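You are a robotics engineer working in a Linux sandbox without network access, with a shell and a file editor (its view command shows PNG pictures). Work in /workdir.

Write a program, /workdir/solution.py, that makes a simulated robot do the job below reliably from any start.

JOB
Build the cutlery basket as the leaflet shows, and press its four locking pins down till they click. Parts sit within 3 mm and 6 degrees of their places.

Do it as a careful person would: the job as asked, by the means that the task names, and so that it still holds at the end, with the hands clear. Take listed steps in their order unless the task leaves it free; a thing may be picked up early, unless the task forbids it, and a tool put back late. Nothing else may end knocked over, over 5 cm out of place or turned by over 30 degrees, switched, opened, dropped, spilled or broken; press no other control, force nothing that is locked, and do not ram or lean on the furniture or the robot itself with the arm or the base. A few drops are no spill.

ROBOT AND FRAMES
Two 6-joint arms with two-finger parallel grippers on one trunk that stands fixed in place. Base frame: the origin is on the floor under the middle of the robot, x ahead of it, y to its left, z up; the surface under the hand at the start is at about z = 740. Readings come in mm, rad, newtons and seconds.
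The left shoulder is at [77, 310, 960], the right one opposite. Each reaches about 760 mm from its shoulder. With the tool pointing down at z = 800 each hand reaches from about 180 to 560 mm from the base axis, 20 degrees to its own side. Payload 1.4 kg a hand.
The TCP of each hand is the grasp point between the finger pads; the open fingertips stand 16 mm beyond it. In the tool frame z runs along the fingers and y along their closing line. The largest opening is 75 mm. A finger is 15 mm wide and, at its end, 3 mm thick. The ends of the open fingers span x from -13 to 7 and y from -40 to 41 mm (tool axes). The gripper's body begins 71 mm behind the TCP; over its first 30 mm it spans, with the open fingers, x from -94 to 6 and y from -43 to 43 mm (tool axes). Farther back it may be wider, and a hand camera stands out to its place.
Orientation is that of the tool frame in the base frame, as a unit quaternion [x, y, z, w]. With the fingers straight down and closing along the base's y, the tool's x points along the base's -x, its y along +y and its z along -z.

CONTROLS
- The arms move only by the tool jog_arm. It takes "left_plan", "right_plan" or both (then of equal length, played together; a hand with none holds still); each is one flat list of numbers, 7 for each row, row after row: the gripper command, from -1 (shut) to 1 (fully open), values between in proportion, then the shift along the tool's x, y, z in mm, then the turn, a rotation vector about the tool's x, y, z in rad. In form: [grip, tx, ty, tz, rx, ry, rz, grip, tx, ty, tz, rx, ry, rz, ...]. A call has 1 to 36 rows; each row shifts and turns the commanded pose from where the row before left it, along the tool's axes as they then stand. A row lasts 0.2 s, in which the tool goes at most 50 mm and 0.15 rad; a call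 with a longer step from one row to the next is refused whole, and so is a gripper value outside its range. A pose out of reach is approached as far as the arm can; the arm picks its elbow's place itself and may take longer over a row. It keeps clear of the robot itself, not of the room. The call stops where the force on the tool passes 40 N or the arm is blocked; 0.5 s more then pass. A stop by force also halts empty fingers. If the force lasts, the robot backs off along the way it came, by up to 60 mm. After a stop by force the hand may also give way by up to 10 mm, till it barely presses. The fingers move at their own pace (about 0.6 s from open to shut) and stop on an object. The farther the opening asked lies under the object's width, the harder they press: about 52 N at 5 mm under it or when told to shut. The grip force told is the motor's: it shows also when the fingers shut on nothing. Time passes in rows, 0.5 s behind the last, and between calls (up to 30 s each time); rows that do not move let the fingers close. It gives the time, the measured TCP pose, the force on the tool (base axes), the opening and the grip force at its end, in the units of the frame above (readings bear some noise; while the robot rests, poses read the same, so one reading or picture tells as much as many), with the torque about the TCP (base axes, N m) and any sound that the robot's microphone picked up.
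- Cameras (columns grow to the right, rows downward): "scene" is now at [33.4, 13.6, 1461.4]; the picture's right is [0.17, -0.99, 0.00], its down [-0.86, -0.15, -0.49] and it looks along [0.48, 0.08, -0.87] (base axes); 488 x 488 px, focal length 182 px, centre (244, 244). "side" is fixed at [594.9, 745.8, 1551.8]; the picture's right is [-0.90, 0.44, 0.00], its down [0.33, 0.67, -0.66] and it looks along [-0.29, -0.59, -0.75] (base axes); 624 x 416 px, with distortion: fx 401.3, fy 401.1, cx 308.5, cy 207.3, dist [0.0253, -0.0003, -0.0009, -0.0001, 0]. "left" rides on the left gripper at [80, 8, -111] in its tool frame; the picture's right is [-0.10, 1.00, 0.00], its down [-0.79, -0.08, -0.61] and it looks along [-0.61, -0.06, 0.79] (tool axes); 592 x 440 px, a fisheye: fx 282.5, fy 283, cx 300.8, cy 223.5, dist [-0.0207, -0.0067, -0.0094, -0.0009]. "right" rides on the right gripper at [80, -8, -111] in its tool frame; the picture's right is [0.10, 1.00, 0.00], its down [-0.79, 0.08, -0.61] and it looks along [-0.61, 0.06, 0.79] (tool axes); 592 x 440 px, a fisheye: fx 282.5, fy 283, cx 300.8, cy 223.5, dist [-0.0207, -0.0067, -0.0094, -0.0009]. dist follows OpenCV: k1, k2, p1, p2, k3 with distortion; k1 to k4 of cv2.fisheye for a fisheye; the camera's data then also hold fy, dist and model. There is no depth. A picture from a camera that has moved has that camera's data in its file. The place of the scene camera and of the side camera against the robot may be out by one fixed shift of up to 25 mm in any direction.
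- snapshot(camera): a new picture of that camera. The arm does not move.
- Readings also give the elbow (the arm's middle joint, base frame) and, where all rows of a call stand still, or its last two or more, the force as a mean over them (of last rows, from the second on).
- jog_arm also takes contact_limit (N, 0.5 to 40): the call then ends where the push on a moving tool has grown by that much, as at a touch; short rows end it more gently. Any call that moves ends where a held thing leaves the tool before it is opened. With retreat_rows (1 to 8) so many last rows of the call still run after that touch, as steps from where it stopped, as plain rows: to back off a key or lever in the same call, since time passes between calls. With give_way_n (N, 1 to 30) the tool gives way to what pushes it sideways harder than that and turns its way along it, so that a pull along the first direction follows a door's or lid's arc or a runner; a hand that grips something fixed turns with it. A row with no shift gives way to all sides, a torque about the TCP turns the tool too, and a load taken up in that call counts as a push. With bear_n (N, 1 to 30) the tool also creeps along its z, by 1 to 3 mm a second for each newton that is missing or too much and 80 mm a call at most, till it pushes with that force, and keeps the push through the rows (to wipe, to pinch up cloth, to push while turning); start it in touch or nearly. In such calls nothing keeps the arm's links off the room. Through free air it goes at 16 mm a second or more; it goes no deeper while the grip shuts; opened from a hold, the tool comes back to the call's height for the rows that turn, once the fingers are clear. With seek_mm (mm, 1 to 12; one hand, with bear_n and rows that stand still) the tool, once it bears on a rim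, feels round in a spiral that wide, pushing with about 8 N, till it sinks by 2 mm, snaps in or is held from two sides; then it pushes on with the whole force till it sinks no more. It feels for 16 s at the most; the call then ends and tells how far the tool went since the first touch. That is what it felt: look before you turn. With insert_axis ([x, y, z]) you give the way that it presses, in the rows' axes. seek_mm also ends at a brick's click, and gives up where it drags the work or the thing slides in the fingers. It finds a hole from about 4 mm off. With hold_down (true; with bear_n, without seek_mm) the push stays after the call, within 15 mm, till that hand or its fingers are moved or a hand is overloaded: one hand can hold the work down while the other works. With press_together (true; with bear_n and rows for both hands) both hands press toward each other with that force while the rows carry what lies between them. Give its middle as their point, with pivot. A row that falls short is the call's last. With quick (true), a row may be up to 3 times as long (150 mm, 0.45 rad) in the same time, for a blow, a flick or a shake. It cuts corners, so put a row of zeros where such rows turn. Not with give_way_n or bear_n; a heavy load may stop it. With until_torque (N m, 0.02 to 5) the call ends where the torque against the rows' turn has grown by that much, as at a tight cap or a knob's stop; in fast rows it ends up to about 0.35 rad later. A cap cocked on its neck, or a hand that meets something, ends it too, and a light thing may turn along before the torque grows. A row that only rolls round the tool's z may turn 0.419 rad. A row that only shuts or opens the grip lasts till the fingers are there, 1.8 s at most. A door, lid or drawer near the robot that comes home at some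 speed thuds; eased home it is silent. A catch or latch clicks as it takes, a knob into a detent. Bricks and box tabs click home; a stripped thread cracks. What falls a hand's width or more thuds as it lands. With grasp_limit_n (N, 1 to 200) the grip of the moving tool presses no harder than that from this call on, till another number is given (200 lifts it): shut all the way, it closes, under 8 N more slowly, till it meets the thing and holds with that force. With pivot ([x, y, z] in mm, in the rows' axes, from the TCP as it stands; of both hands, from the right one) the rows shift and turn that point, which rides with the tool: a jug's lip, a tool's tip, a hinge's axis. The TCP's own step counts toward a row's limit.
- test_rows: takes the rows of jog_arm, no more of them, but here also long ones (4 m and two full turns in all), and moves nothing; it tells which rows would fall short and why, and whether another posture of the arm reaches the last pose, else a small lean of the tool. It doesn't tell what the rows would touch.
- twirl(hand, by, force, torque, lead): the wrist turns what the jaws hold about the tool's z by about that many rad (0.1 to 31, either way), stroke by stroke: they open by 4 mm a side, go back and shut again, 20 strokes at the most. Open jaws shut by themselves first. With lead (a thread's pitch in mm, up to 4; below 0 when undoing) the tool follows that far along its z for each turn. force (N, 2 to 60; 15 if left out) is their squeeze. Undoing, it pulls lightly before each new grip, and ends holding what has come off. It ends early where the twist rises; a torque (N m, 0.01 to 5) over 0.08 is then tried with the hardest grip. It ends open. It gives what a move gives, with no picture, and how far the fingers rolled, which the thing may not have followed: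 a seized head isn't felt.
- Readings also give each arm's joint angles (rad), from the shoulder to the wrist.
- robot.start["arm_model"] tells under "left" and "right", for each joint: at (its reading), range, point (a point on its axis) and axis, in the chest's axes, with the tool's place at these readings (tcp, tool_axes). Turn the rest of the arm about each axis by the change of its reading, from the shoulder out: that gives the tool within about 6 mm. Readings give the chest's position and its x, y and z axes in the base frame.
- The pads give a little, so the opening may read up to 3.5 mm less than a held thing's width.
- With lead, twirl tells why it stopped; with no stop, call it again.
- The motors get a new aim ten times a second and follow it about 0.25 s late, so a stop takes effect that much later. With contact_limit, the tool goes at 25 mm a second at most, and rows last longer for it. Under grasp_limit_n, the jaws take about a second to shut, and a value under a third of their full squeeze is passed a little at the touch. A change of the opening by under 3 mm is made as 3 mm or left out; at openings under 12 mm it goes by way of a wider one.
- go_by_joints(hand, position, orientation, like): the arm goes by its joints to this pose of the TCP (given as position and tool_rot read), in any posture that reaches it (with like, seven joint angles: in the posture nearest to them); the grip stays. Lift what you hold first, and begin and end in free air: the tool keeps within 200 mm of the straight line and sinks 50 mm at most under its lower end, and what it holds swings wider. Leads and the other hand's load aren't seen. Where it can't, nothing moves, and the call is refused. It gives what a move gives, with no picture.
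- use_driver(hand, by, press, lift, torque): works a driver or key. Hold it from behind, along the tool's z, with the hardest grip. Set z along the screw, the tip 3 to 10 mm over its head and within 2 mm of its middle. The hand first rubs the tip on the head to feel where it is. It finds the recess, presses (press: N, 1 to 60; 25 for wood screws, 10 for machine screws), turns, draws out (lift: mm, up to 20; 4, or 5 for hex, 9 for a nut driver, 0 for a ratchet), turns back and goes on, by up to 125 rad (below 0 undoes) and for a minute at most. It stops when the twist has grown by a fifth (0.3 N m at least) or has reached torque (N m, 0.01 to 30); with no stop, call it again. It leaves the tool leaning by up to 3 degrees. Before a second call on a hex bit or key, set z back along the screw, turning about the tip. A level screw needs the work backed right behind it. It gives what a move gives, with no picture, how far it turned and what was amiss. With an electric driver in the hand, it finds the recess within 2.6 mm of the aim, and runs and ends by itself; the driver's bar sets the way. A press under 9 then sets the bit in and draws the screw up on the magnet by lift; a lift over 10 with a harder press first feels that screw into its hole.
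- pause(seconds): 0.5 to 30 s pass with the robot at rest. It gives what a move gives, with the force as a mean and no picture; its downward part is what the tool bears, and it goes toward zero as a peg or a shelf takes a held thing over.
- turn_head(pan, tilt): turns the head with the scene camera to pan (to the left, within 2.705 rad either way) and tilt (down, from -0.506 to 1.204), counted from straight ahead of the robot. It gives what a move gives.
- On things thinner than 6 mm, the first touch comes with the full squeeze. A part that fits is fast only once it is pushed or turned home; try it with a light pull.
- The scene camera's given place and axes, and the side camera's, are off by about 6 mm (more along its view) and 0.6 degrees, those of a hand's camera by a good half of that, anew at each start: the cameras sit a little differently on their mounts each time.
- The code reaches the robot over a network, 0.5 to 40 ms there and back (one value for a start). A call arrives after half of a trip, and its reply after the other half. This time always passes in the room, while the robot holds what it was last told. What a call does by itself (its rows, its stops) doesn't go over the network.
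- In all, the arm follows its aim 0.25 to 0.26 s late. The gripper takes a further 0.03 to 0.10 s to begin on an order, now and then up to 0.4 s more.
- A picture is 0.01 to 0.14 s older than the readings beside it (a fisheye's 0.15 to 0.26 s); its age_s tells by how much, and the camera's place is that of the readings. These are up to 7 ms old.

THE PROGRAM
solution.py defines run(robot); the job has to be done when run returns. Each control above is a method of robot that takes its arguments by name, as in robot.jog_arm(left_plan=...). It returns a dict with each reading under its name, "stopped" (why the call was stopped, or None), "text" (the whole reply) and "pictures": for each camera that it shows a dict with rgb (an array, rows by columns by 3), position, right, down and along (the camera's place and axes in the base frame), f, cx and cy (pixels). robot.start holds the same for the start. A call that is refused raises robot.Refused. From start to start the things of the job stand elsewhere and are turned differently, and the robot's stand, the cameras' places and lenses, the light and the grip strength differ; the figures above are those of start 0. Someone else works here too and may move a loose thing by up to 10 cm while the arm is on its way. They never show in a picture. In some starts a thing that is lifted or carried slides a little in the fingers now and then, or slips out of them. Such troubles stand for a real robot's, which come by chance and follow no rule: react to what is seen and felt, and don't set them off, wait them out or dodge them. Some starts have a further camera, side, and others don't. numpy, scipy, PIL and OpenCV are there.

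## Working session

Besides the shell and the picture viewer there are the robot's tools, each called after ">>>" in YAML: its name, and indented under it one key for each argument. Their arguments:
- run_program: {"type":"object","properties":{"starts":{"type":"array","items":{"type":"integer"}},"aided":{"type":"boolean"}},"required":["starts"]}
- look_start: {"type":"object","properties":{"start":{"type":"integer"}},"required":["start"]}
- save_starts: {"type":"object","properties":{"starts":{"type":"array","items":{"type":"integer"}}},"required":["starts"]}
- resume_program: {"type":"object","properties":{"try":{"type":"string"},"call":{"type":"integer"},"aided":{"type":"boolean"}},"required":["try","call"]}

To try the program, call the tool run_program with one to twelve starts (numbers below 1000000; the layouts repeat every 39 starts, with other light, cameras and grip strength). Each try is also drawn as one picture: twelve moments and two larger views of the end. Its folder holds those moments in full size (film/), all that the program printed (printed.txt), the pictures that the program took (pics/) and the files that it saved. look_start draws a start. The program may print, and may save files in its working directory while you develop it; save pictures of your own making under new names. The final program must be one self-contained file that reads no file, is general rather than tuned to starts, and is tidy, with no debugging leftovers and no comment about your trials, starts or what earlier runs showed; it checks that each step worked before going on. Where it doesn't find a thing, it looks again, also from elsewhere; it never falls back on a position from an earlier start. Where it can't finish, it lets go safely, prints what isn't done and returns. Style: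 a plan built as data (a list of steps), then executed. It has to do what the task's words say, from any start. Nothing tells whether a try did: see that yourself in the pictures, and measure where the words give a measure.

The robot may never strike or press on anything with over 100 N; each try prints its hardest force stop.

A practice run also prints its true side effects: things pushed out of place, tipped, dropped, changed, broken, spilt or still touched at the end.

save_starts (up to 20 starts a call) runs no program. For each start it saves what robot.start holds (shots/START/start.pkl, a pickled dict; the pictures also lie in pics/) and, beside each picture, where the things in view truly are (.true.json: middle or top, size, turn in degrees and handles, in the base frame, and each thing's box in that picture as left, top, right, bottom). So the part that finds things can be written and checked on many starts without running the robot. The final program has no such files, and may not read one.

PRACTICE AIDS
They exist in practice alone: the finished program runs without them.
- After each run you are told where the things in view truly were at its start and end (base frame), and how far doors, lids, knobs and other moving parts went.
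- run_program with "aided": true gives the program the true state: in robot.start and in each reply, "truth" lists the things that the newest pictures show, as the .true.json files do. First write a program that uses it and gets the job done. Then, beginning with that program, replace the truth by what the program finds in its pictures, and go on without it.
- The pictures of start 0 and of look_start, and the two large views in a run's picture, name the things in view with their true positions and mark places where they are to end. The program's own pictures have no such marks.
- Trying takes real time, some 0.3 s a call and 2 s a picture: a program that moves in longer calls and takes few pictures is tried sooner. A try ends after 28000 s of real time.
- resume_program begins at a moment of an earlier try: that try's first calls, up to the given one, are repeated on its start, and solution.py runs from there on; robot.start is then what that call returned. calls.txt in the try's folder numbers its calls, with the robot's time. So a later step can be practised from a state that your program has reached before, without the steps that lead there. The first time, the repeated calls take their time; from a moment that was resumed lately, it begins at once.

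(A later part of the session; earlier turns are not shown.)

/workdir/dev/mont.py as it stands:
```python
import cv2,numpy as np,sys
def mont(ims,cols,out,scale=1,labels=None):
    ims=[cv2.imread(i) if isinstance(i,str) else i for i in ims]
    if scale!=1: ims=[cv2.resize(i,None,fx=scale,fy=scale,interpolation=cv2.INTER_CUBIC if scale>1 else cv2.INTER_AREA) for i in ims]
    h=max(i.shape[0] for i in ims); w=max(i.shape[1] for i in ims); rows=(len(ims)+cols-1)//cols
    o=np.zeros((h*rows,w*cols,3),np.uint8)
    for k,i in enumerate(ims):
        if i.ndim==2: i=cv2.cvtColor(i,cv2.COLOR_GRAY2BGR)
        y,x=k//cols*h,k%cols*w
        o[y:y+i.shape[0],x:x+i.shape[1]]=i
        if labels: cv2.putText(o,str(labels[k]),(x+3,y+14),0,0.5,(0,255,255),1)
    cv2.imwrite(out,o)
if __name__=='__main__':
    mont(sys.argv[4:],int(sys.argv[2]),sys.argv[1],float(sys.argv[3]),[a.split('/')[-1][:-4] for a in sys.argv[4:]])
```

```bash
cd /workdir; cat src/d_world.py; cat dev/log.py
```

```text
# ---------------------------------------------------------------- the filter

# How far an arm may be out: the joints' zeros, their sag under weight, the arm's foot and the tool's
# place; then the rest, which changes slowly with posture, and the gears' play, which changes fast.
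ARM_DOUBT = np.array([[0.008, 0.01, 0.006, 0.037, 0.022, 0.04], [0, 0.007, 0.005, 0.1, 0.2, 0],
                      [8.5, 2, 1, 0.005, 0.012, 0.001], [0.7, 0.5, 3.5, 0.001, 0.002, 0.005],
                      [0.7, 0.7, 0.5, 0.003, 0.0035, 0.002], [0.0024, 0.0006, 0.0006, 0.001, 0.001, 0.001]])
DRIFT_TRAVEL, PLAY_TRAVEL = 0.6, 0.015
MOUNT_DOUBT = np.array([2.2, 2.2, 3.8, 0.005, 0.005, 0.005])
EDGE_DOUBT = np.diag(np.repeat([0.15, 0.0007], 3) ** 2)
MIDDLE = np.array([400.0, 0.0, 750.0])


def doubts(level, height, tilt, yaw):
    return np.array([level, level, height, tilt, tilt, yaw])


def corrected(pose, error):
    return frame(rot(error[..., 3:]) @ pose[..., :3, :3], pose[..., :3, 3] + error[..., :3])


SEAT_DOUBT = doubts(0.5, 0.7, 0.012, 0.003)


class Thing:
    """Its pose is given in the base frame or, while a hand holds it, in that tool's frame."""

    def __init__(self, kind, pose, index, base):
        self.kind, self.shape, self.own_pose, self.index = kind, SHAPES[kind], pose, index
        self.base, self.hand, self.fit = base, None, None
        self.lost, self.locked, self.haunts, self.misses = False, False, [], []

    @property
    def pose(self):
        return self.hand.tool() @ self.own_pose if self.hand else self.own_pose

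    @property
    def place(self):
        return self.pose[:3, 3]

    @property
    def root(self):
        return self.base.root if self.base else self

    @property
    def missing(self):
        return self.lost or self.root.lost

    def rides_on(self, other):
        return self is other or (self.base is not None and self.base.rides_on(other))


class Hand:
    """What is known of an arm: its readings, and how far the truth lies from them."""

    def __init__(self, side, world, start):
        self.side, self.world, self.outward = side, world, 1 if side == "left" else -1
        self.errors = np.zeros(ARM_DOUBT.size)
        self.index, self.mount_index = world.grow(ARM_DOUBT.ravel()), world.grow(MOUNT_DOUBT)
        self.joints = np.delete(start[side + "_joint angles"], 2)
        self.read(start)
        self.mount = self.told_mount = inverse(self.read_pose) @ View(start["pictures"][side]).told_pose
        world.hands.append(self)
        slopes = np.zeros((3, len(world.cov)))
        slopes[:, self.index] = self.error_terms(np.array([0.3, 0.4, 1.5, 1.1, np.pi / 2, 0]))[:3]
        world.update(slopes, np.eye(3) / 3.5 ** 2, np.zeros(3))
        world.prior = world.cov.copy()

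    def read(self, reply):
        pose = forward(self.side, np.delete(reply[self.side + "_joint angles"], 2))
        pose[:3, 3] = reply[self.side + "_position"]
        self._arrive(pose, max(0.0, reply[self.side + "_opening"]))

    def recall(self, view):
        """Takes the arm to be where it was when it took a picture."""
        self._arrive(view.told_pose @ inverse(self.told_mount), view.opening)
        view.pose = self.camera()

    def _arrive(self, pose, opening):
        joints = solve_joints(self.side, pose)[0]
        travel = abs(joints - self.joints)
        kept = np.exp(-np.concatenate([np.full(6, norm(travel) / DRIFT_TRAVEL), travel / PLAY_TRAVEL]))
        self.errors[-12:] *= kept
        self.world.fade(self.index[-12:], kept, ARM_DOUBT[-2:].ravel())
        self.joints, self.opening, self.read_pose, self.terms = joints, opening, pose, self.error_terms(joints)

    def error_terms(self, joints):
        """The TCP's shift and the tool's turn that each of the arm's errors gives."""
        pose, motions = forward(self.side, joints), joint_motions(self.side, joints)
        here = frame(origin=pose[..., :3, 3])
        terms = [motions, motions * gravity_loads(self.side, joints)[..., None, :],
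                 adjoint(frame(origin=MIDDLE)), adjoint(pose), adjoint(here), motions]
        return adjoint(inverse(here)) @ np.concatenate(np.broadcast_arrays(*terms), -1)

    def tool(self):
        return corrected(self.read_pose, self.terms @ self.errors)

    def tool_at(self, joints):
        return corrected(forward(self.side, joints), self.error_terms(joints) @ self.errors)

    def joints_for(self, pose):
        """What the joints will read when the tool is truly at a pose, and how far that is from their ends."""
        joints, margin = solve_joints(self.side, corrected(pose, -self.terms @ self.errors))
        for _ in range(2):
            joints, margin = solve_joints(self.side, corrected(pose, -self.error_terms(joints) @ self.errors))
        return joints, margin

    def parts(self):
        """The shapes that make up the arm, with their poses."""
        _, (_, shoulder, elbow, wrist, centre, _), hinges = chain(self.side, self.joints)
        return [(gripper_shape(self.side, self.opening), self.tool()), (UPPER_ARM_ROD, along(elbow - shoulder, shoulder)),
                (FOREARM_ROD, along(elbow - wrist, wrist + 20 * Z)), (WRIST_MOTOR, along(self.outward * hinges[4], centre))]

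    def camera(self):
        return self.tool() @ self.mount

    def motion(self, of_camera=False):
        """How the tool or the camera moves with the filter's state."""
        motion = np.zeros((6, len(self.world.cov)))
        motion[:, self.index] = adjoint(frame(origin=self.tool()[:3, 3])) @ self.terms
        if of_camera:
            motion[:, self.mount_index] = adjoint(self.camera())
        return motion

    def mask(self, view):
        """The part of a picture that the gripper leaves free."""
        covered = np.zeros(view.lens.shape, np.uint8)
        for way, back, pad in finger_lines(self.side, self.opening):
            corners = np.vstack([back, pad[0] + 2.2 * (pad[1] - pad[0]), pad[0], back[0] - 19 * X])
            outline = view.project(apply(inverse(self.mount), corners))
            cv2.fillPoly(covered, [np.rint(outline).astype(np.int32)], 1)
            covered[int(outline[len(back) - 1, 1]):, 105:495] = 1
        return view.lens * (cv2.dilate(covered, np.ones((7, 7), np.uint8)) == 0)


class World:
    """The poses of all things and the arms' errors, with their joint covariance."""

    def __init__(self):
        self.cov = self.prior = np.zeros((0, 0))
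        self.things, self.hands = [], []
        self.fixtures = [(STAND, np.eye(4))]
        self.daring = 0

    def forget(self):
        self.things, self.cov = [], self.prior.copy()
        for hand in self.hands:
            hand.errors, hand.mount = 0 * hand.errors, hand.told_mount

    def mistrust(self):
        """Allows that what was learnt of the arms is partly wrong."""
        self.cov[:len(self.prior), :len(self.prior)] += 0.04 * self.prior

    def grow(self, sigmas):
        index = len(self.cov) + np.arange(len(sigmas))
        self.cov = np.pad(self.cov, (0, len(sigmas)))
        self.cov[index, index] = np.square(sigmas)
        return index

    def fade(self, index, kept, sigmas):
        self.cov[index] *= kept[:, None]
        self.cov[:, index] *= kept
        self.cov[index, index] += (1 - kept ** 2) * sigmas ** 2

    def of(self, *kinds):
        return [thing for thing in self.things if thing.kind in kinds]

    def family(self, thing):
        """A thing and all that rests on it."""
        return [rider for rider in self.things if rider.rides_on(thing)]

    def placed(self, without=()):
        """The shapes and poses of all things and arms but those named, and those that are lost."""
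        arms = [part for hand in self.hands if hand not in without for part in hand.parts()]
        return [(thing.shape, thing.pose) for thing in self.things if thing not in without and not thing.missing] + arms + self.fixtures

    def solids(self, without=()):
        return Solids(self.placed(without))

    def motion(self, thing):
        motion = thing.hand.motion() if thing.hand else np.zeros((6, len(self.cov)))
        motion[:, thing.index] = adjoint(thing.pose)
        return motion

    def _tie(self, thing, pose, motion, sigmas):
        """From now on the thing's error is that motion, and a doubt of its own."""
        link = np.eye(len(self.cov))
        link[thing.index] = np.linalg.solve(adjoint(pose), motion)
        self.cov = link @ self.cov @ link.T
        self.cov[thing.index, thing.index] += np.square(sigmas)

    def add(self, kind, pose, sigmas, base=None):
        thing = Thing(kind, pose, self.grow(np.zeros(6)), base)
        self.things.append(thing)
        self.put(thing, pose, sigmas, base)
        return thing

    def put(self, thing, pose, sigmas, base=None):
        """Forgets where a thing was; it is now believed to be at this pose, resting on base."""
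        change = pose @ inverse(thing.pose)
        self._tie(thing, pose, self.motion(base) if base else np.zeros((6, len(self.cov))), sigmas)
        thing.own_pose, thing.base, thing.hand = pose, base, None
        for rider in self.things:
            if rider.base is thing:
                self.put(rider, change @ rider.pose, SEAT_DOUBT, thing)

    def turn_over(self, thing, turn):
        """Gives a thing another of the frames in which it looks the same."""
        self._tie(thing, thing.pose @ turn, self.motion(thing), np.zeros(6))
        thing.own_pose = thing.own_pose @ turn

    def hand_over(self, thing, hand, sigmas, base=None):
        """A hand takes the thing, or with None lets go of it."""
        pose = thing.pose
        self._tie(thing, pose, self.motion(thing) - (hand.motion() if hand else 0), sigmas)
        thing.own_pose, thing.hand, thing.base = inverse(hand.tool()) @ pose if hand else pose, hand, base

    def regrip(self, thing, pose, spread):
        """The held thing now has this pose in the tool, give or take spread times a unit error."""
        self.cov[thing.index], self.cov[:, thing.index] = 0, 0
        self.cov[np.ix_(thing.index, thing.index)] = spread @ spread.T
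        thing.own_pose = pose

    def loosen(self, thing, sigmas, pivot=None):
        """The thing may have moved by so much in its own or a pivot's frame, with all that rests on it."""
        spread = np.zeros((len(self.cov), 6))
        for rider in self.family(thing):
            spread[rider.index] = adjoint(inverse(rider.pose) @ (thing.pose if pivot is None else pivot)) * sigmas
        self.cov += spread @ spread.T

    def doubt(self, thing, base, points):
        """The largest standard error in where points of a thing are against another, along x, y and z."""
        motion = self.motion(thing) - (self.motion(base) if base else 0)
        slopes = adjoint(frame(origin=-apply(thing.pose, points)))[:, :3] @ motion
        return np.sqrt(dot(slopes @ self.cov, slopes)).max(0)

    def update(self, slopes, weight, pull):
        """Takes in a measurement of slopes @ state, given by its normal equations."""
        cross = self.cov @ slopes.T
        gain = cross @ np.linalg.inv(np.eye(len(pull)) + weight @ slopes @ cross)
        self.cov -= gain @ weight @ cross.T
        self.cov = (self.cov + self.cov.T) / 2
        step = gain @ pull
        for thing in self.things:
            thing.own_pose = nudged(thing.own_pose, step[thing.index])
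        for hand in self.hands:
            hand.errors += step[hand.index]
            hand.mount = nudged(hand.mount, step[hand.mount_index])

    def match(self, view, shape, pose, motion, others, mask=None, least=0.35):
        """Fits a shape to a picture and, where enough of its edges show, learns from that."""
        view.pose = view.hand.camera()
        slopes = np.linalg.solve(adjoint(pose), motion - view.hand.motion(of_camera=True))
        fit = view.fit(shape, pose, slopes @ self.cov @ slopes.T + EDGE_DOUBT, others, mask)
        if fit.points >= 12 and fit.support > least + 2.5 / fit.points + 0.025 * min(fit.leap, 5):
            soften = np.linalg.inv(np.eye(6) + fit.weight @ EDGE_DOUBT * (1 + fit.leap ** 2))
            self.update(slopes, soften @ fit.weight, soften @ fit.pull)
            fit.used = True
        return fit

    def match_thing(self, view, thing, least=0.35):
        return self.match(view, thing.shape, thing.pose, self.motion(thing), self.solids([thing, view.hand]), None, least)

    def backing(self, views, things):
        """How well pictures bear out some things; nothing is learnt from them."""
        fits = []
        for view in views:
            view.hand.recall(view)
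            fits += [self.match_thing(view, thing, least=1) for thing in things]
        return merit(fits)

    def witness(self, view, root, sigmas, bar, pivot=None):
        """A thing or a divider on it, if its support is under the bar and far better at a pose within these doubts."""
        view.pose, cov = view.hand.camera(), self.cov.copy()
        witnesses = [rider for rider in self.family(root) if rider is root or "divider" in rider.kind]
        thing = max(witnesses, key=lambda rider: len(
            view.outline(rider.shape, rider.pose, self.solids([rider, view.hand]), view.free)[0]))
        stayed = strayed = self.match_thing(view, thing, least=1)
        if stayed.support < bar:
            self.loosen(root, sigmas, pivot)
            strayed = self.match_thing(view, thing, least=1)
        self.cov = cov
        better = strayed.support > stayed.support + 0.12 and merit([strayed]) > max(merit([stayed]) + 0.1, 0.42)
        return thing if better else None

    def reconsider(self, view, root, sigmas, bar, pivot=None):
        """Takes a thing to have moved if there is a witness to that."""
        thing, cov = self.witness(view, root, sigmas, bar, pivot), self.cov.copy()
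        if thing:
            self.loosen(root, sigmas, pivot)
            self.see(view, [thing])
            self.cov = self.cov if thing.fit.used else cov

    def view_of(self, hand, picture):
        """A picture just taken; the fingers in it tell how the camera sits."""
        view = View(picture)
        view.hand, view.opening = hand, hand.opening
        hand.recall(view)
        held = Solids([(thing.shape, thing.pose) for thing in self.things if thing.hand is hand])
        self.match(view, fingers_shape(hand.side, hand.opening), hand.tool(), hand.motion(), held, view.lens, 0.45)
        view.free, view.pose = hand.mask(view), hand.camera()
        return view

    def see(self, view, things):
        view.hand.recall(view)
        for thing in things:
            for _ in range(3):
                thing.fit = self.match_thing(view, thing)
                if not thing.fit.used or thing.fit.leap < 3:
                    break
        view.pose = view.hand.camera()

    def study(self, views, things):
        """Learns from several pictures, beginning with those that show the first of the things best."""
        views = list(views)
        while views:
            best = max(views, key=lambda view: self.backing([view], things[:1]))
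            views.remove(best)
            self.see(best, things)




# ---- dev logging
import pickle,time,traceback,sys
np.set_printoptions(precision=1,suppress=True,linewidth=220)
_F=open('log.txt','w',buffering=1); _S={'t':0,'n':0,'call':0}
def log(*a): print(f"[{_S['t']:.0f}|{_S['call']}]",*a,file=_F)
def _draw(view,w,gamma=.7):
    im=(255*(np.clip(view.rgb[...,::-1],0,255)/255)**gamma).astype('u1').copy()
    for t in w.things:
        if t.fit is None or not t.fit.points or t.lost: continue
        px=view.outline(t.shape,t.pose,w.solids([t,view.hand]),view.free)[0]
        col=(0,255,0) if t.fit.used else (255,0,255)
        for p in px: im[int(p[1]+.5),int(p[0]+.5)]=col
    return im
def _wrap(cls,name,after=None,before=None):
    f=getattr(cls,name)
    def g(s,*a,**k):
        if before: before(s,*a,**k)
        r=f(s,*a,**k)
        if after: after(s,r,*a,**k)
        return r
    setattr(cls,name,g)
class Spy:
    def __init__(s,r): s.r=r; s.start=r.start; s.Refused=r.Refused
    def __getattr__(s,n):
        def f(**k):
            _S['call']+=1
            r=getattr(s.r,n)(**k); _S['t']=r.get('t',_S['t']); _S['truth']=r.get('truth',_S.get('truth'))
            if n!='snapshot':
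                for l in r['text'].split('\n'):
                    if l.strip() and not l.startswith(('t:','left_','right_','chest','head pan','left joints allow','right joints allow')) and (l not in _S.setdefault('seen',set()) or 'heard' in l or 'stopped' in l):
                        _S['seen'].add(l); log('  TEXT',l[:200])
            else:
                _S['pics']=_S.get('pics',0)+1
                for t in r.get('truth') or []:
                    o=_S.setdefault('tr',{}).setdefault(t['name'],[]); c=np.array(t['centre'])
                    if ('tray' in t['name'] or 'basket' in t['name']) and o and norm(o[-1]-c)>2.5: log('  TRUEMOVE',t['name'],o[-1],c)
                    if not o or norm(o[-1]-c)>2.5: o.append(c)
            return r
        return f
def _tag(t): return t.kind.split()[0][:2]+('T' if 'tray' in t.kind else '')
def _look(s,v,arm,*a):
    _S['n']+=1; cv2.imwrite(f"v{_S['n']:03d}.jpg",_draw(v,s.world),[1,88])
    log(f"  v{_S['n']}{'' if _S['pics']==_S['n'] else '/'+str(_S['pics'])} {arm.side[0]}",' '.join(f"{_tag(t)}{'*' if t.hand else ''}:{t.fit.points}/{t.fit.support:.2f}{'' if t.fit.used else '!'}"+(f"({norm(t.fit.step[:3]):.1f})" if t.fit.used and norm(t.fit.step[:3])>1 else '') for t in s.world.things if t.fit and (t is _S.get('thing') or t.fit.points>20 and (t.kind=='basket' or not t.fit.used or norm(t.fit.step[:3])>1.5))),_S.get('focus',str)())
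_wrap(Worker,'look',_look)
def _run(A,r,goal,points,beyond=0):
    m=A.miss(raised(goal,-beyond),points); log('  run',beyond,m[0],m[-1] if len(m)>1 else '')
_wrap(Arm,'run_in',_run)
_wrap(Arm,'push',lambda A,r,f,p,**k: log('  push',f,apply(A.tool(),p),'F',np.array(A.reply[A.side+'_contact_force'])))
_wrap(Arm,'grip',lambda A,r,g: log('  grip',g,round(A.opening,1)))
def _true(s,t):
    tr=_S.get('truth') or []; ref=s.basket if norm(t.place-s.basket.place)<230 and t is not s.basket else s.rail_tray
    b=[x for x in tr if x['name'].endswith(ref.kind)]; c=[x for x in tr if x['name'].endswith(t.kind)]
    if not b or not c: return ''
    mid={'post':0,'pin':49,'rail':7,'basket':35}.get(t.kind,38); est=apply(t.pose,mid*Z)-apply(ref.pose,(35 if ref is s.basket else 22)*Z)
    c=min(c,key=lambda x:norm(np.array(x['centre'])-b[0]['centre']-est))
    return f"t-e {np.array(c['centre'])-b[0]['centre']-est} tilt {c['tilt']}"
def _take(s,e):
    T=e.thing.pose@e.turn@e.grip; log('TAKE',e.thing.kind,e.arm.side,f'cost {e.cost:.1f} at',e.thing.place,'tool z',T[:3,2].round(2).tolist(),'phi',round(np.degrees(np.arctan2(-e.grip[0,2],-e.grip[2,2]))),'grip',e.grip[:3,3],e.gap,'q',e.arm.joints_for(T)[0])
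    _S['thing']=e.thing; _S['focus']=lambda:_true(s,e.thing)
_wrap(Worker,'take',None,_take)
def _focus(s,t,seat):
    def focus():
        p=seat.misfit(t)
        return f"rel {p[0]}{p[-1] if len(p)>1 else ''} sd {s.world.doubt(t,seat.base,HANDLING[t.kind].points)} {('in '+str(t.own_pose[:3,3])) if t.hand else ''} {_true(s,t)}" if abs(p[:,:2]).max()<30 else ''
    _S['thing']=t; _S['focus']=focus
def _fit(s,arm,t,seat,gap):
    log('FIT',t.kind,'seat',seat.pose[:3,3],seat.base and seat.base.kind); _focus(s,t,seat)
_wrap(Worker,'fit_in',None,_fit)
def _press(s,t,seat,end,f):
    log('PRESS',t.kind,t.place,round(seat.misfit(t)[end,2],1)); _focus(s,t,seat)
_wrap(Worker,'press_stance',lambda s,r,*a: log('  stance',r[0].side,r[1][:3,2].round(2).tolist()))
_wrap(Worker,'press',None,_press)
_wrap(Job,'find_again',lambda s,r,t: log('FOUND',t.kind,t.place),lambda s,t: log('SEEK',t.kind,t.place))
_wrap(Job,'search',lambda s,r,k,*a: log('POSTS',[(p.place.round().tolist(),round(np.degrees(np.arccos(abs(p.pose[2,2]))))) for p in s.world.of(k)]))
def _logged(name,show):
    f=globals()[name]
    def g(*a,**k):
        r=f(*a,**k); show(r,*a); return r
    globals()[name]=g
for _k,_n in (('post','find_posts'),('pin','find_pins')):
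    _logged(_n,lambda r,*a: log('  loose',[(round(float(x),2),p[:3,3].round().tolist()) for x,p in r[:5]])); FINDERS[_k]=globals()[_n]
_logged('find_flat',lambda r,*a: log('  flat',[(round(float(x),2),p[:3,3].round().tolist(),p[2,:3].round(2).tolist()) for x,p in r[:3]]))
for _k in FACES: FINDERS[_k]=find_flat
_wrap(Worker,'pass_on',lambda s,r,*a: log('  passed'),lambda s,arm,t,seat,gap: log('PASS',t.kind,arm.side,seat.pose[:3,3]))
_logged('sweep',lambda r,w,v,t,seat,reach: log('  sweep',t.kind,reach,r,t.place,round(w.backing(v,[t]),2)))
_wrap(World,'reconsider',lambda w,r,v,t,*a: log('  RECON',t.kind,t.place-_S['was']) if norm(t.place-_S['was'])>2 else 0,lambda w,v,t,*a: _S.update(was=t.place.copy()))
_logged('discover',lambda r,w,v,t: log('  discover',t.kind,r,t.place))
_try=try_shape
def try_shape(views,shape,guess,sig,others):
    r=_try(views,shape,guess,sig,others)
    if sys._getframe(1).f_code.co_name=='count_posts': log('  rack',round(r[0],2),r[1][:3,3]-guess[:3,3])
    return r
_print=print
def print(*a,**k):
    if not k: log('PRINT',*a)
    _print(*a,**k)
_run_plan=run
def run(robot):
    t0=time.time()
    try: _run_plan(Spy(robot))
    except Exception as e:
        log(traceback.format_exc()); print(repr(e))
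    print(_S['t'],_S['n'],round(time.time()-t0))
class _Pk(pickle.Pickler):
    def persistent_id(s,o):
        if isinstance(o,type) and globals().get(o.__name__) is o: return 'c:'+o.__name__
        if type(o) in (Spy,View): return 'n:'
        if type(o) is dict and 'pictures' in o: return 'n:'
        if type(o) is Shape:
            for k,v in SHAPES.items():
                if o is v: return 's:'+k
def _dump(s):
    try:
        _S['dumps']=_S.get('dumps',0)+1; _Pk(open(f"job{_S['call']}.pkl",'wb')).dump(s)
    except Exception as e: log('nodump',repr(e))
_wrap(Job,'recover',None,_dump)
```

```bash
cd /workdir; cat src/c_view.py; sed -n 150,278p src/b_models.py
```

```text
# ---------------------------------------------------------------- pictures

def nudged(pose, step):
    return pose @ frame(rot(step[3:]), step[:3])


def root_of(cov):
    values, vectors = np.linalg.eigh(cov)
    return vectors * np.sqrt(np.maximum(values, 1e-14))


def tint(rgb, colour):
    """How much pixels have of a colour."""
    red, green, blue = rgb[..., 0], rgb[..., 1], rgb[..., 2]
    if colour == BLUE:
        return blue - red
    if colour == YELLOW:
        return (red + green) / 2 - blue
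    if colour == RED:
        return red - green
    return rgb.min(-1) if colour == WHITE else -rgb.max(-1)


class Solids:
    """Boxes and cylinders, each with its pose."""

    def __init__(self, placed):
        placed = [(shape.solids, pose) for shape, pose in placed]
        self.rows = np.vstack([np.zeros((0, 8))] + [rows for rows, _ in placed])
        self.axes = np.vstack([np.zeros((0, 3, 3))] + [np.tile(pose[:3, :3], (len(rows), 1, 1)) for rows, pose in placed])
        self.centres = np.vstack([np.zeros((0, 3))] + [apply(pose, rows[:, :3]) for rows, pose in placed])
        self.halves, self.round = self.rows[:, 3:6], self.rows[:, 6] > 0

    def near(self, place, reach):
        """Those of the solids that come so near to a place."""
        some, keep = Solids([]), norm(np.maximum(abs(self._local(place)) - self.halves, 0)) < reach
        vars(some).update({name: values[keep] for name, values in vars(self).items()})
        return some

    def _local(self, points):
        flat = points.reshape(-1, 3) @ self.axes.transpose(1, 0, 2).reshape(3, -1)
        return flat.reshape(points.shape[:-1] + self.centres.shape) - np.einsum("si,sij->sj", self.centres, self.axes)

    def hide(self, eye, points, margin=0.0):
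        """Which points lie behind a solid."""
        start = self._local(eye)
        way = self._local(points) - start + 1e-9
        halves = self.halves + margin
        first, second = (-halves - start) / way, (halves - start) / way
        enter, leave = np.minimum(first, second).max(-1), np.maximum(first, second).min(-1)
        square = dot(way[..., :2], way[..., :2])
        middle = -dot(start[..., :2], way[..., :2]) / square
        spread = middle ** 2 - (dot(start[..., :2], start[..., :2]) - halves[:, 0] ** 2) / square
        spread = np.sign(spread) * np.sqrt(abs(spread))
        enter = np.where(self.round, np.maximum(enter, middle - spread), enter)
        leave = np.where(self.round, np.minimum(leave, middle + spread), leave)
        return ((enter < leave) & (leave > 0) & (enter < 1)).any(-1)

    def distance(self, points):
        """How far points are from the nearest solid."""
        x, y, z = np.moveaxis(abs(self._local(points)).astype(np.float32), -1, 0)
        a, b, c = self.halves.T.astype(np.float32)
        x, y, z = np.sqrt(x * x + self.round * y * y) - a, np.where(self.round, -a, y - b), z - c
        outside = np.sqrt(np.maximum(x, 0) ** 2 + np.maximum(y, 0) ** 2 + np.maximum(z, 0) ** 2)
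        return (outside + np.minimum(np.maximum(np.maximum(x, y), z), 0)).min(-1, initial=1e3)


@dataclass
class Fit:
    """A shape fitted to a picture: the step from the guess, and what the edges tell of it."""
    step: np.ndarray
    weight: np.ndarray
    pull: np.ndarray
    points: int = 0
    support: float = 0.0
    used: bool = False

    @property
    def leap(self):
        return norm(self.step[:3]) / 2 + 100 * norm(self.step[3:5])


def merit(fits):
    """How well some fits bear out a guess, from 0 to 1; a few edge points prove little."""
    return sum(fit.points * fit.support for fit in fits) / (20 + sum(fit.points for fit in fits))


class View:
    """A picture from a hand's fisheye camera."""
    STEP = 0.5

    def __init__(self, picture):
        self.rgb = cv2.GaussianBlur(np.asarray(picture["rgb"], np.float32), (0, 0), 0.6)
        self.focal = np.array([picture["f"], picture["fy"]])
        self.centre = np.array([picture["cx"], picture["cy"]])
        self.dist = picture["dist"]
        axes = rot(rotvec(np.transpose([picture["right"], picture["down"], picture["along"]])))
        self.pose = self.told_pose = frame(axes, picture["position"])
        self.hand, self.opening = None, 0.0
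        rows, columns = np.indices(self.rgb.shape[:2])
        self.lens = (np.hypot(columns - self.centre[0], rows - self.centre[1]) < 277).astype(np.float32)
        self.lens[:2] = self.lens[-2:] = self.lens[:, :2] = self.lens[:, -2:] = 0
        self.free = self.lens

    def project(self, points):
        """Pixels of points that are given in the camera's frame."""
        radius = np.hypot(points[..., 0], points[..., 1]) + 1e-9
        angle = np.minimum(np.arctan2(radius, points[..., 2]), 1.25)
        bent = angle * np.polyval([*self.dist[::-1], 1], angle * angle)
        return self.centre + self.focal * points[..., :2] * (bent / radius)[..., None]

    def pixels(self, points):
        return self.project(apply(inverse(self.pose), points))

    @staticmethod
    def sample(image, pixels):
        flat = pixels.reshape(-1, 2).astype(np.float32)
        padded = np.vstack([flat, np.zeros((-len(flat) % 256 or 256, 2), np.float32)]).reshape(-1, 256, 2)
        values = cv2.remap(image, padded, None, cv2.INTER_LINEAR)
        return values.reshape((-1,) + image.shape[2:])[:len(flat)].reshape(pixels.shape[:-1] + image.shape[2:])

    def outline(self, shape, pose, others, mask):
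        """A shape's edge points in sight: pixel, normal, pixels per step of the pose, and their rows."""
        eye = self.pose[:3, 3]
        local = inverse(pose) @ self.pose
        rows = shape.outline(local[:3, 3])
        place, tangent, out = rows[:, :3], rows[:, 3:6], rows[:, 6:9]
        sight = unit(local[:3, 3] - place)
        across = np.cross(sight, tangent)
        steep = norm(across) > 0.2
        across = unit(across) * np.sign(dot(across, out))[:, None]
        pixel, ahead, aside = (self.project(apply(inverse(local), p)) for p in (place, place + tangent / 4, place + across / 4))
        normal = unit((ahead - pixel)[:, ::-1] * [1, -1])
        gain = 4 * dot(aside - pixel, normal)
        normal *= np.sign(gain)[:, None]
        keep = steep & (self.sample(mask, pixel) > 0.99)
        probe = apply(pose, place + 0.4 * across + 1.5 * sight)
        keep[keep] = ~Solids([(shape, pose)]).hide(eye, probe[keep], -0.1)
        keep[keep] = ~others.hide(eye, probe[keep], 0.6)
        slopes = abs(gain)[:, None] * np.hstack([across, np.cross(place, across)])
        return pixel[keep], normal[keep], slopes[keep], rows[keep]

    def edges_near(self, pixel, normal, colours, reach, mask):
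        """For each offset along the normals, the nearest edge of the right look and its strength."""
        offsets = np.arange(-reach - 2, reach + 2.1, self.STEP)
        places = pixel[:, None] + offsets[:, None] * normal[:, None]
        rgb = self.sample(self.rgb, places)
        contrast = np.zeros((len(pixel), len(offsets) - 6))
        slope = np.zeros_like(contrast)
        for colour in np.unique(colours):
            mine = colours == colour
            line = rgb[mine]
            inside, outside = line[:, :-6], line[:, 6:]
            if colour in (GREY, STEEL):
                slope[mine] = norm(line[:, 2:-4] - line[:, 4:-2])
                plain = np.clip((0.42 - np.ptp(inside, axis=-1) / (inside.max(-1) + 20)) / 0.12, 0, 1)
                contrast[mine] = 2.4 * slope[mine] * plain / (np.maximum(inside, outside).mean(-1) + 25)
            else:
                amount = tint(line, colour)
                slope[mine] = amount[:, 2:-4] - amount[:, 4:-2]
                level = np.maximum(abs(amount[:, :-6]), abs(amount[:, 6:]))
                coloured = np.clip(amount[:, :-6] / (inside.max(-1) + 15) / 0.15 - 1, 0, 1) if colour < WHITE else 1
                contrast[mine] = 2 * slope[mine] * coloured / (level + 25)
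        left, middle, right = slope[:, :-2], slope[:, 1:-1], slope[:, 2:]
        strength = np.clip((contrast[:, 1:-1] - 0.07) / 0.2, 0, 1)
        peak = (middle >= left) & (middle > right) & (strength > 0) & (self.sample(mask, places[:, 4:-4]) > 0.99)
        place = offsets[4:-4] + self.STEP * (right - left) / (2 * np.maximum(2 * middle - left - right, 1e-6))
        index = np.arange(peak.shape[1])
        before = np.maximum.accumulate(np.where(peak, index, -999), axis=1)
        after = np.minimum.accumulate(np.where(peak, index, 999)[:, ::-1], axis=1)[:, ::-1]
        nearest = np.clip(np.where(index - before < after - index, before, after), 0, index[-1])
        return np.take_along_axis(place * peak, nearest, 1), np.take_along_axis(strength * peak, nearest, 1)

    def fit(self, shape, pose, cov, others, mask=None):
        """Fits a shape's edges, starting from a pose that is known as well as cov tells."""
        mask = self.free if mask is None else mask
        root, found, dice = root_of(cov), np.zeros(6), np.random.default_rng(0)
        for spread in (1.0, 0.25, 0.0):
            pixel, normal, slopes, rows = self.outline(shape, nudged(pose, root @ found), others, mask)
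            if len(pixel) < 6:
                return Fit(np.zeros(6), np.zeros((6, 6)), np.zeros(6))
            gains = slopes @ root
            doubt = spread * np.percentile(norm(gains), 80)
            reach = int(np.clip(3 * doubt + 3, 3, 50))
            places, strengths = self.edges_near(pixel, normal, rows[:, 9], reach, mask)
            tries = found + 1.3 * spread * dice.normal(size=(int(np.clip(10 * doubt, 1, 70)), 6))
            tries[0] = found
            products = (gains[:, :, None] * gains[:, None]).reshape(-1, 36)
            points = np.arange(len(pixel))
            worth = min(1.0, 60 / len(pixel))
            for blur in np.geomspace(max(1.2, 0.7 * doubt), 0.7, 9 if spread else 4):
                shifts = (tries - found) @ gains.T
                index = np.clip(np.rint((shifts + reach) / self.STEP).astype(int), 0, places.shape[1] - 1)
                edge = places[points, index]
                near = strengths[points, index] * np.exp(-0.5 * ((edge - shifts) / (1.3 * blur)) ** 2)
                weights = near * worth / blur ** 2
                pulls = (weights * (edge + gains @ found)) @ gains
                tries = np.linalg.solve((weights @ products).reshape(-1, 6, 6) + np.eye(6), pulls[..., None])[..., 0]
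            best = np.argmax(worth * near.sum(1) - 0.4 * dot(tries, tries))
            guess, found = root @ found, tries[best]
        weights = weights[best]
        return Fit(root @ found, slopes.T @ (weights[:, None] * slopes), (weights * (edge[best] + slopes @ guess)) @ slopes,
                   len(pixel), near[best].mean())


    for sign in (-1, 1):
        shape.barrel(*sorted((sign * SHOULDER_AT, sign * (end - 2))), SPIGOT_RADIUS, step=2.5, fill=False)
        shape.ring(sign * SHOULDER_AT * Z, POST_RADIUS, sign * Z, count=20)
        shape.ring(sign * (end - 0.2) * Z, SPIGOT_RADIUS - 1.1, sign * Z)
        shape.ring(sign * end * Z, BORE_RADIUS, sign * Z, hole=True, count=12, crease=ASLANT)
    return shape


def pin_shape():
    """The origin is at the tip."""
    shape = Shape(RED)
    neck = PIN_LONG - HEAD_HIGH
    shape.barrel(2, neck, PIN_RADIUS, colour=STEEL, step=3)
    shape.barrel(neck, PIN_LONG - 2, HEAD_RADIUS, step=2.5)
    shape.ring(neck * Z, HEAD_RADIUS, -Z, count=28)
    shape.ring((PIN_LONG - 2) * Z, HEAD_RADIUS, count=28)
    shape.ring(0.7 * Z, PIN_RADIUS - 0.7, -Z, count=12, colour=STEEL)
    return shape


def tray_shape(racks):
    shape = Shape(DARK)
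    x, y = TRAY_HALF
    shape.solid((-x, -y, 0), (x, y, TRAY_FLOOR))
    for sign in (-1, 1):
        shape.solid((-x, sign * (y - 4), 0), (x, sign * y, TRAY_RIM))
        shape.solid((sign * (x - 4), -y, 0), (sign * x, y, TRAY_RIM))
    shape.oblong(TRAY_RIM * Z, TRAY_HALF, cut=(20, 20), step=12)
    for y, half, high, hole in racks:
        shape.solid((-RACK_HALF, y - half, 0), (RACK_HALF, y + half, high), colour=WHITE)
        shape.oblong(np.array([0, y, high]), (RACK_HALF, half), colour=WHITE, crease=ASLANT)
        for x in RACK_HOLES:
            shape.ring((x, y, high), hole, hole=True, count=12, colour=WHITE, crease=ASLANT)
    return shape


def leaflet_shape():
    """The origin is at the middle of the lower edge; z runs up the sheet, x into it."""
    shape = Shape(WHITE)
    half = LEAFLET_WIDE / 2
    shape.solid((0, -half, 0), (30, half, LEAFLET_HIGH))
    for z, out in ((0, -Z), (LEAFLET_HIGH, Z)):
        shape.line((0, -half, z), (0, half, z), -X, out, 8, crease=ASLANT)
    for sign in (-1, 1):
        shape.line((0, sign * half, 0), (0, sign * half, LEAFLET_HIGH), -X, sign * Y, 8, crease=ASLANT)
    return shape


SHAPES = {
    "basket": basket_shape(),
    "rail": frame_shape(RAIL_HIGH, RAIL_BAR),
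    "long divider": divider_shape(LONG_HALF, YELLOW, SHORT_SLOTS, DIVIDER_HIGH, (-100, -33.5, 33.5, 100)),
    "short divider": divider_shape(SHORT_HALF, WHITE, LONG_SLOTS, 0, (-65.3, 0, 65.3)),
    "post": post_shape(),
    "pin": pin_shape(),
    "rail tray": tray_shape([(POST_RACK_Y, 18.3, POST_RACK_HIGH, 8.4), (PIN_RACK_Y, 15.6, PIN_RACK_HIGH, 4.9)]),
    "divider tray": tray_shape([]),
    "leaflet": leaflet_shape(),
}

# The right hand's fingers in tool axes, y counting outward from the pad: the back's outline, and the pad's far edge.
FINGER_BACKS = {-1: [(6.4, 0, 14.2), (7.8, 2.1, 12), (7.7, 5.05, -4.7), (8, 6.7, -14.6), (7.5, 22.3, -51.4), (5.3, 23.95, -62)],
                1: [(5.8, 0, 15.3), (8.1, 1.2, 11.35), (8, 4.35, -6.2), (8.2, 5.85, -15), (8.2, 22.7, -55.5), (8, 22.9, -62.4)]}
FINGER_PADS = {-1: [(-17.3, 0.5, 4.4), (-37, 1.5, -20.5)], 1: [(-17.6, 0.4, 4.4), (-44, 1.3, -30)]}


def finger_lines(side, opening):
    for sign in (-1, 1):
        way = sign if side == "right" else -sign
        yield way, *(np.array(line[sign]) * [1, way, 1] + way * opening / 2 * Y for line in (FINGER_BACKS, FINGER_PADS))


def fingers_shape(side, opening):
    shape = Shape(DARK)
    to_camera = unit(X - Z)
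    for way, back, pad in finger_lines(side, opening):
        shape.line(back[0], back[1], to_camera, Z, 1.0, crease=ASLANT)
        for a, b in zip(back[1:], back[2:]):
            shape.line(a, b, to_camera, way * Y, 2.5, crease=ASLANT)
        if opening > 18:
            shape.line(*pad, to_camera, -way * Y, 3.0, crease=ASLANT)
    return shape


def rod_shape(radius, low, high):
    shape = Shape(DARK)
    shape.barrel(low, high, radius)
    return shape


def stand_shape():
    """The plate that carries both arms, their feet, and the head's mast with room to spare."""
    shape = Shape(DARK)
    shape.solid((-60, -450, 838), (195, 450, 896))
    for y in (-300, 300):
        shape.barrel(896, 1000, 50, (SHOULDER[0], y))
    shape.barrel(896, 1600, 75, (-35, 0))
    return shape


# A finger in slices along the tool's z: the slice's place, its far edge and its thickness.
FINGER_SLICES = ((13.8, -11, 3.6), (5, -22, 6), (-5, -35, 9), (-16, -50, 12.5), (-29, -68, 17), (-44, -86, 21), (-60, -97, 24))
STAND, UPPER_ARM_ROD, FOREARM_ROD, WRIST_MOTOR = stand_shape(), rod_shape(42, 0, 300), rod_shape(52, -40, 260), rod_shape(38, -30, 98)


def gripper_shape(side, opening):
    shape = Shape(DARK)
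    for (z, far, thick), way in itertools.product(FINGER_SLICES, (-1, 1)):
        shape.solid((far, way * opening / 2, min(z + 7, 16)), (8, way * (opening / 2 + thick), z - 7))
    shape.solid((-94, -48, -101), (8, 48, -64))
    shape.barrel(-280, -101, 33, (-TCP_OFFSET, 0))
    y = 9 if side == "left" else -9
    shape.solid((-20, y - 9, -138), (75, y + 9, -118))
    shape.solid((70, y - 15, -140), (107, y + 15, -103))
    return shape


def gripper_balls(side, opening):
    """Balls that cover the fingers closely and the rest with some room to spare."""
    fingers = [(x, way * (opening + thick) / 2, z, thick / 2 + 0.4) for z, far, thick in FINGER_SLICES for way in (-1, 1)
               for x in np.linspace(far + thick / 2, 7.5 - thick / 2, 6)]
    camera = 9 if side == "left" else -9
    body = [(x, y, -80, 14) for x, y in combos(np.linspace(-86, -2, 5), np.linspace(-36, 36, 4))]
    body += [(x, y, -98, 22) for x, y in combos((-76, -12), (-26, 0, 26))]
    body += [(-TCP_OFFSET, 0, z, 42) for z in (-120, -170)] + [(x, camera, -128, 20) for x in (10, 35, 60)]
    horns = [(-91, way * (opening / 2 + y), -53, 4) for way in (-1, 1) for y in (3, 12, 21)]
    return np.array(fingers + horns + body + [(88, camera, -121, 28)])
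```

```bash
cd /workdir; ls runs/031_start129/*.pkl runs/031_start131/*.pkl; grep -n "PRINT\|SEEK\|FOUND\|flat\|loose\|TAKE" runs/031_start129/log.txt | tail -32 | cut -c1-210; echo; grep -n "PRINT\|SEEK\|FOUND\|flat\|loose\|TAKE\|TRUEM" runs/031_start131/log.txt | sed -n '18,40p' | cut -c1-210; cat dev/ds.py | head -30; ls dev
```

```text
runs/031_start129/job125.pkl
runs/031_start129/job322.pkl
runs/031_start129/job356.pkl
runs/031_start129/job375.pkl
runs/031_start129/job394.pkl
runs/031_start129/job413.pkl
runs/031_start129/job432.pkl
runs/031_start131/job337.pkl
runs/031_start131/job737.pkl
runs/031_start131/job776.pkl
runs/031_start131/job784.pkl
runs/031_start131/job792.pkl
runs/031_start131/job800.pkl
runs/031_start131/job808.pkl
23:[70|33]   loose [(0.79, [591.0, -111.0, 763.0]), (0.57, [583.0, -307.0, 763.0]), (0.49, [534.0, -324.0, 767.0]), (0.48, [207.0, -173.0, 750.0]), (0.46, [208.0, -186.0, 772.0])]
26:[91|37]   loose [(0.87, [585.0, -309.0, 750.0]), (0.47, [516.0, -123.0, 748.0]), (0.46, [208.0, -186.0, 771.0]), (0.43, [265.0, -117.0, 753.0]), (0.4, [276.0, -110.0, 766.0])]
28:[91|37] TAKE post right cost 13.8 at [ 585.4 -309.2  749.5] tool z [0.52, -0.38, -0.76] phi 50 grip [ 7.3  0.  20. ] 42 q [0.1 0.9 1.6 0.1 2.  0.6]
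56:[166|69] TAKE basket left cost 2.1 at [407.2  76.8 739.9] tool z [-0.0, -0.0, -1.0] phi 0 grip [-135.7   -3.    58. ] 36 q [0.2 0.7 1.7 0.8 1.6 0.2]
67:[216|84] TAKE post right cost 20.3 at [ 592.7 -108.9  756.8] tool z [0.54, -0.02, -0.84] phi -90 grip [-12.   0.  -3.] 32 q [0.4 1.  1.2 0.4 1.8 0.4]
94:[282|115] TAKE post left cost 12.5 at [513.9  -4.8 749.5] tool z [-0.0, -0.47, -0.88] phi -60 grip [-11.9   0.   19.4] 42 q [0.4 1.1 1.2 0.7 1.1 2. ]
103:[307|125] PRINT Setback: the left arm can't reach the seat of the post
125:[347|151] TAKE long divider left cost 1.6 at [376.1 306.6 744.1] tool z [0.27, -0.01, -0.96] phi -15 grip [-4.5  0.  59. ] 24.0 q [-0.   0.4  2.2  0.4  1.6 -0.1]
158:[402|188] TAKE long divider left cost 1.4 at [376.7 351.7 744.4] tool z [0.0, -0.0, -1.0] phi 0 grip [-3.  0. 60.] 24.0 q [-0.1  0.6  1.8  0.8  1.6 -0.2]
195:[464|229] TAKE short divider left cost 2.5 at [378.2 396.4 744.8] tool z [0.26, -0.01, -0.96] phi -15 grip [55.5  0.  59. ] 24.0 q [-0.2  0.6  1.8  0.6  1.5 -0.3]
233:[528|272] TAKE short divider left cost 2.7 at [379.4 441.1 745.2] tool z [0.26, -0.01, -0.96] phi -15 grip [55.5  0.  59. ] 24.0 q [-0.3  0.6  1.7  0.6  1.5 -0.4]
269:[591|313] TAKE short divider left cost 2.8 at [380.9 486.2 745.7] tool z [0.26, -0.0, -0.96] phi -15 grip [55.5  0.  59. ] 24.0 q [-0.4  0.7  1.6  0.7  1.5 -0.5]
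277:[614|322] PRINT Setback: the left arm was stopped in row 7 (left hand): the held thing left the tool; the commanded pose is now the measured one
280:[618|326] SEEK short divider [412.2 359.  836.8]
294:[679|350]   flat [(0.78, [392.0, 403.0, 747.0], [0.0, -0.84, 0.54])]
296:[679|350] FOUND short divider [391.9 403.2 747.3]
297:[679|350] TAKE short divider left cost 8.0 at [391.9 403.2 747.3] tool z [0.01, 0.31, -0.95] phi 0 grip [66.8 -9.5 19.4] 65.69999999999999 q [-0.2  0.8  1.6  0.7  1.9  1.3]
302:[703|356] PRINT Setback: the fingers don't get round the short divider
305:[708|361] TAKE short divider left cost 9.2 at [392.5 402.7 747.2] tool z [0.01, 0.54, -0.84] phi 0 grip [66.8 -9.  23. ] 65.69999999999999 q [ 0.   0.9  1.7  0.6  2.2 -1.6]
318:[734|375] PRINT Setback: the fingers don't get round the short divider
321:[740|380] TAKE short divider left cost 10.6 at [391.2 403.5 747.3] tool z [0.01, 0.54, -0.84] phi 0 grip [66.8 -9.  17. ] 65.69999999999999 q [-0.1  0.8  1.7  0.6  2.2  1.4]
334:[767|394] PRINT Setback: the fingers don't get round the short divider
337:[772|399] TAKE short divider left cost 10.9 at [391.8 403.  747.7] tool z [-0.0, 0.03, -1.0] phi 0 grip [66.8 -6.3 27.1] 65.69999999999999 q [-0.2  0.8  1.6  0.8  1.6 -1.8]
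350:[798|413] PRINT Setback: the fingers don't get round the short divider
353:[804|418] TAKE short divider left cost 11.5 at [391.3 405.4 746.8] tool z [-0.01, 0.05, -1.0] phi 0 grip [66.8 -9.3 21.9] 65.69999999999999 q [-0.4  0.9  1.5  0.8  1.6  1.2]
366:[831|432] PRINT Setback: the fingers don't get round the short divider
369:[836|437] TAKE short divider left cost 12.7 at [392.8 402.5 748.6] tool z [0.02, 0.74, -0.68] phi -180 grip [-66.8  -7.9  14.8] 65.69999999999999 q [-0.1  0.5  2.4  0.3  2.4  1.4]
382:[858|450] PRINT Setback: the fingers don't get round the short divider
383:[858|450] PRINT Not done: fit short divider 3 of 3; fit post 1 of 4; fit post 2 of 4; fit post 3 of 4; fit post 4 of 4; fit rail 1 of 1; fit pin 1 of 4; fit pin 2 of 4; fit pin 3 of 4; fit pin 4 of 4; press
384:[862|451] PRINT 862.2 174 1594

360:[820|424] TAKE post right cost 2.0 at [ 352.1 -370.3  785.6] tool z [-0.0, -0.0, -1.0] phi 0 grip [-3.  0. 12.] 42 q [-0.1  0.4  2.1  0.6  1.6 -0.8]
388:[870|455] TAKE post right cost 10.4 at [ 536.6 -203.6  751.4] tool z [0.17, 0.61, -0.77] phi 50 grip [ 7.3  0.  20. ] 42 q [ 0.   0.8  1.6  0.4  0.9 -1.2]
407:[936|478] TAKE post right cost 5.1 at [ 346.2 -317.5  765.9] tool z [0.06, -0.39, -0.92] phi -40 grip [-7.4  0.  20.2] 42 q [ 0.4  0.5  2.3  0.4  2.  -1.3]
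431:[983|505] TAKE rail right cost 3.0 at [ 381.  -393.6  744. ] tool z [-0.0, 0.0, -1.0] phi 0 grip [ -3.  -97.2  18. ] 32 q [-0.5  0.8  1.7  0.7  1.6 -0.6]
489:[1068|568] TAKE pin right cost 1.9 at [ 461.  -414.1  749.4] tool z [0.32, -0.07, -0.94] phi -20 grip [-4.9  0.  94.6] 40 q [-0.3  0.5  1.8  0.5  1.6 -0.1]
533:[1142|621] TAKE pin right cost 3.0 at [ 409.9 -418.1  749.5] tool z [0.6, -0.21, -0.78] phi -40 grip [-6.2  0.  92.7] 40 q [-0.4  0.1  2.4 -0.1  1.6  0.1]
575:[1216|672] TAKE pin right cost 1.7 at [ 359.5 -424.7  749.4] tool z [0.15, -0.04, -0.99] phi -10 grip [-4.   0.  95.4] 40 q [-0.4  0.3  2.   0.6  1.6 -0. ]
619:[1291|726] TAKE pin right cost 1.7 at [ 310.  -430.7  749.7] tool z [0.14, -0.04, -0.99] phi -10 grip [-4.   0.  95.4] 40 q [-0.5  0.2  2.2  0.6  1.6 -0.1]
630:[1318|737] PRINT Setback: the right arm was stopped in row 13 (right hand): the held thing left the tool; the commanded pose is now the measured one
633:[1322|741] SEEK pin [ 364.5 -143.   887.5]
647:[1370|763]   loose [(0.62, [310.0, -146.0, 762.0])]
649:[1381|765]   loose [(0.8, [421.0, -158.0, 746.0])]
651:[1381|765] FOUND pin [ 422.1 -156.9  745.9]
652:[1381|765] TAKE pin right cost 5.9 at [ 422.1 -156.9  745.9] tool z [0.07, 0.06, -1.0] phi 30 grip [ 0.4  0.  96.7] 40 q [0.4 0.4 1.9 0.6 1.6 0.2]
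661:[1412|776]   TRUEMOVE cutlery basket [387. -67. 775.] [309.  29. 838.]
663:[1412|776] PRINT Setback: the basket isn't where it was
665:[1415|779] SEEK basket [387.5 -64.8 740.7]
666:[1425|782]   TRUEMOVE cutlery basket [309.  29. 838.] [ 304. -462.  896.]
671:[1429|784] PRINT Setback: the basket is lost
673:[1435|787] SEEK basket [387.5 -64.8 740.7]
674:[1442|790]   TRUEMOVE cutlery basket [ 304. -462.  896.] [ 305. -466.  896.]
679:[1446|792] PRINT Setback: the basket is lost
681:[1452|795] SEEK basket [387.5 -64.8 740.7]
import sys,glob,pickle,time,json
sys.path.insert(0,'/workdir/dev')
import sol
from sol import *
from mont import mont
np.set_printoptions(precision=2,suppress=True,linewidth=200)
def truth_of(s):
    tr={}
    out=[]
    for f in sorted(glob.glob(f'/workdir/shots/{s}/pics/*.true.json')):
        for t in json.load(open(f))['things']:
            k=(t['name'],tuple(t['centre']))
            if k not in tr: tr[k]=t
    return list(tr.values())
def tpose(t):
    n=t['name']; c=np.array(t['centre']); y=np.radians(t['yaw'])
    if n=='cutlery basket': return 'basket',at(c[0],c[1],740,y)
    if n=='top rail': return 'rail',at(c[0],c[1],744,y)
    if 'divider' in n and 'tray' not in n: return n,at(c[0],c[1],744,y)
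    if 'tray' in n: return n,at(c[0],c[1],740,y+np.pi/2)
    if n=='locking pin': return 'pin',at(c[0],c[1],c[2]-49)
    if n=='corner post': return 'post',at(*c)
    return None,None
def draw(view,w,things=None,scale=1,gamma=.7):
    im=cv2.resize((255*(np.clip(view.rgb[...,::-1],0,255)/255)**gamma).astype('u1'),None,fx=scale,fy=scale,interpolation=cv2.INTER_CUBIC)
    for t in things or w.things:
        px=view.outline(t.shape,t.pose,w.solids([t]),view.free)[0]
        col=(0,255,0) if t.fit and t.fit.used else (255,0,255)
        for p in px: 
            x,y=int((p[0]+.5)*scale),int((p[1]+.5)*scale); im[y:y+1+(scale>1),x:x+1+(scale>1)]=col
Ts.pkl
Ts2.pkl
Ts3.pkl
arm0.py
build.sh
drop.py
drop1.py
ds.py
ex0.py
ex1.py
ex2.py
ex3.py
ex4.py
ex5.py
ex6.py
ex7.py
exlib.py
fake.py
fing.pkl
fing0.py
fing1.py
found.pkl
geo0.py
geo1.py
geo2.py
kin.py
log.py
mont.py
posts2.pkl
res104.py
rp.py
rp2.py
seg.sh
sol.py
st.py
st2.py
sub.py
t1.pkl
t1.py
t10.py
t11.py
t12.py
t13.py
t14.py
t15.py
t16.py
t17.py
t18.py
t19.py
t2.py
t20.py
t21.py
t22.py
t23.py
t24.py
t25.py
t26.py
t27.py
t27b.py
t28.py
t29.py
t3.py
t30.py
t31.py
t32.py
t33.py
t34.py
t35.py
t36.py
t37.py
t38.py
t39.py
t4.py
t40.py
t41.py
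t42.py
t5.py
t6.py
t7.py
t8.py
t9.py
t_kin.py
unp.py
views.pkl
views2.pkl
x1.py
```

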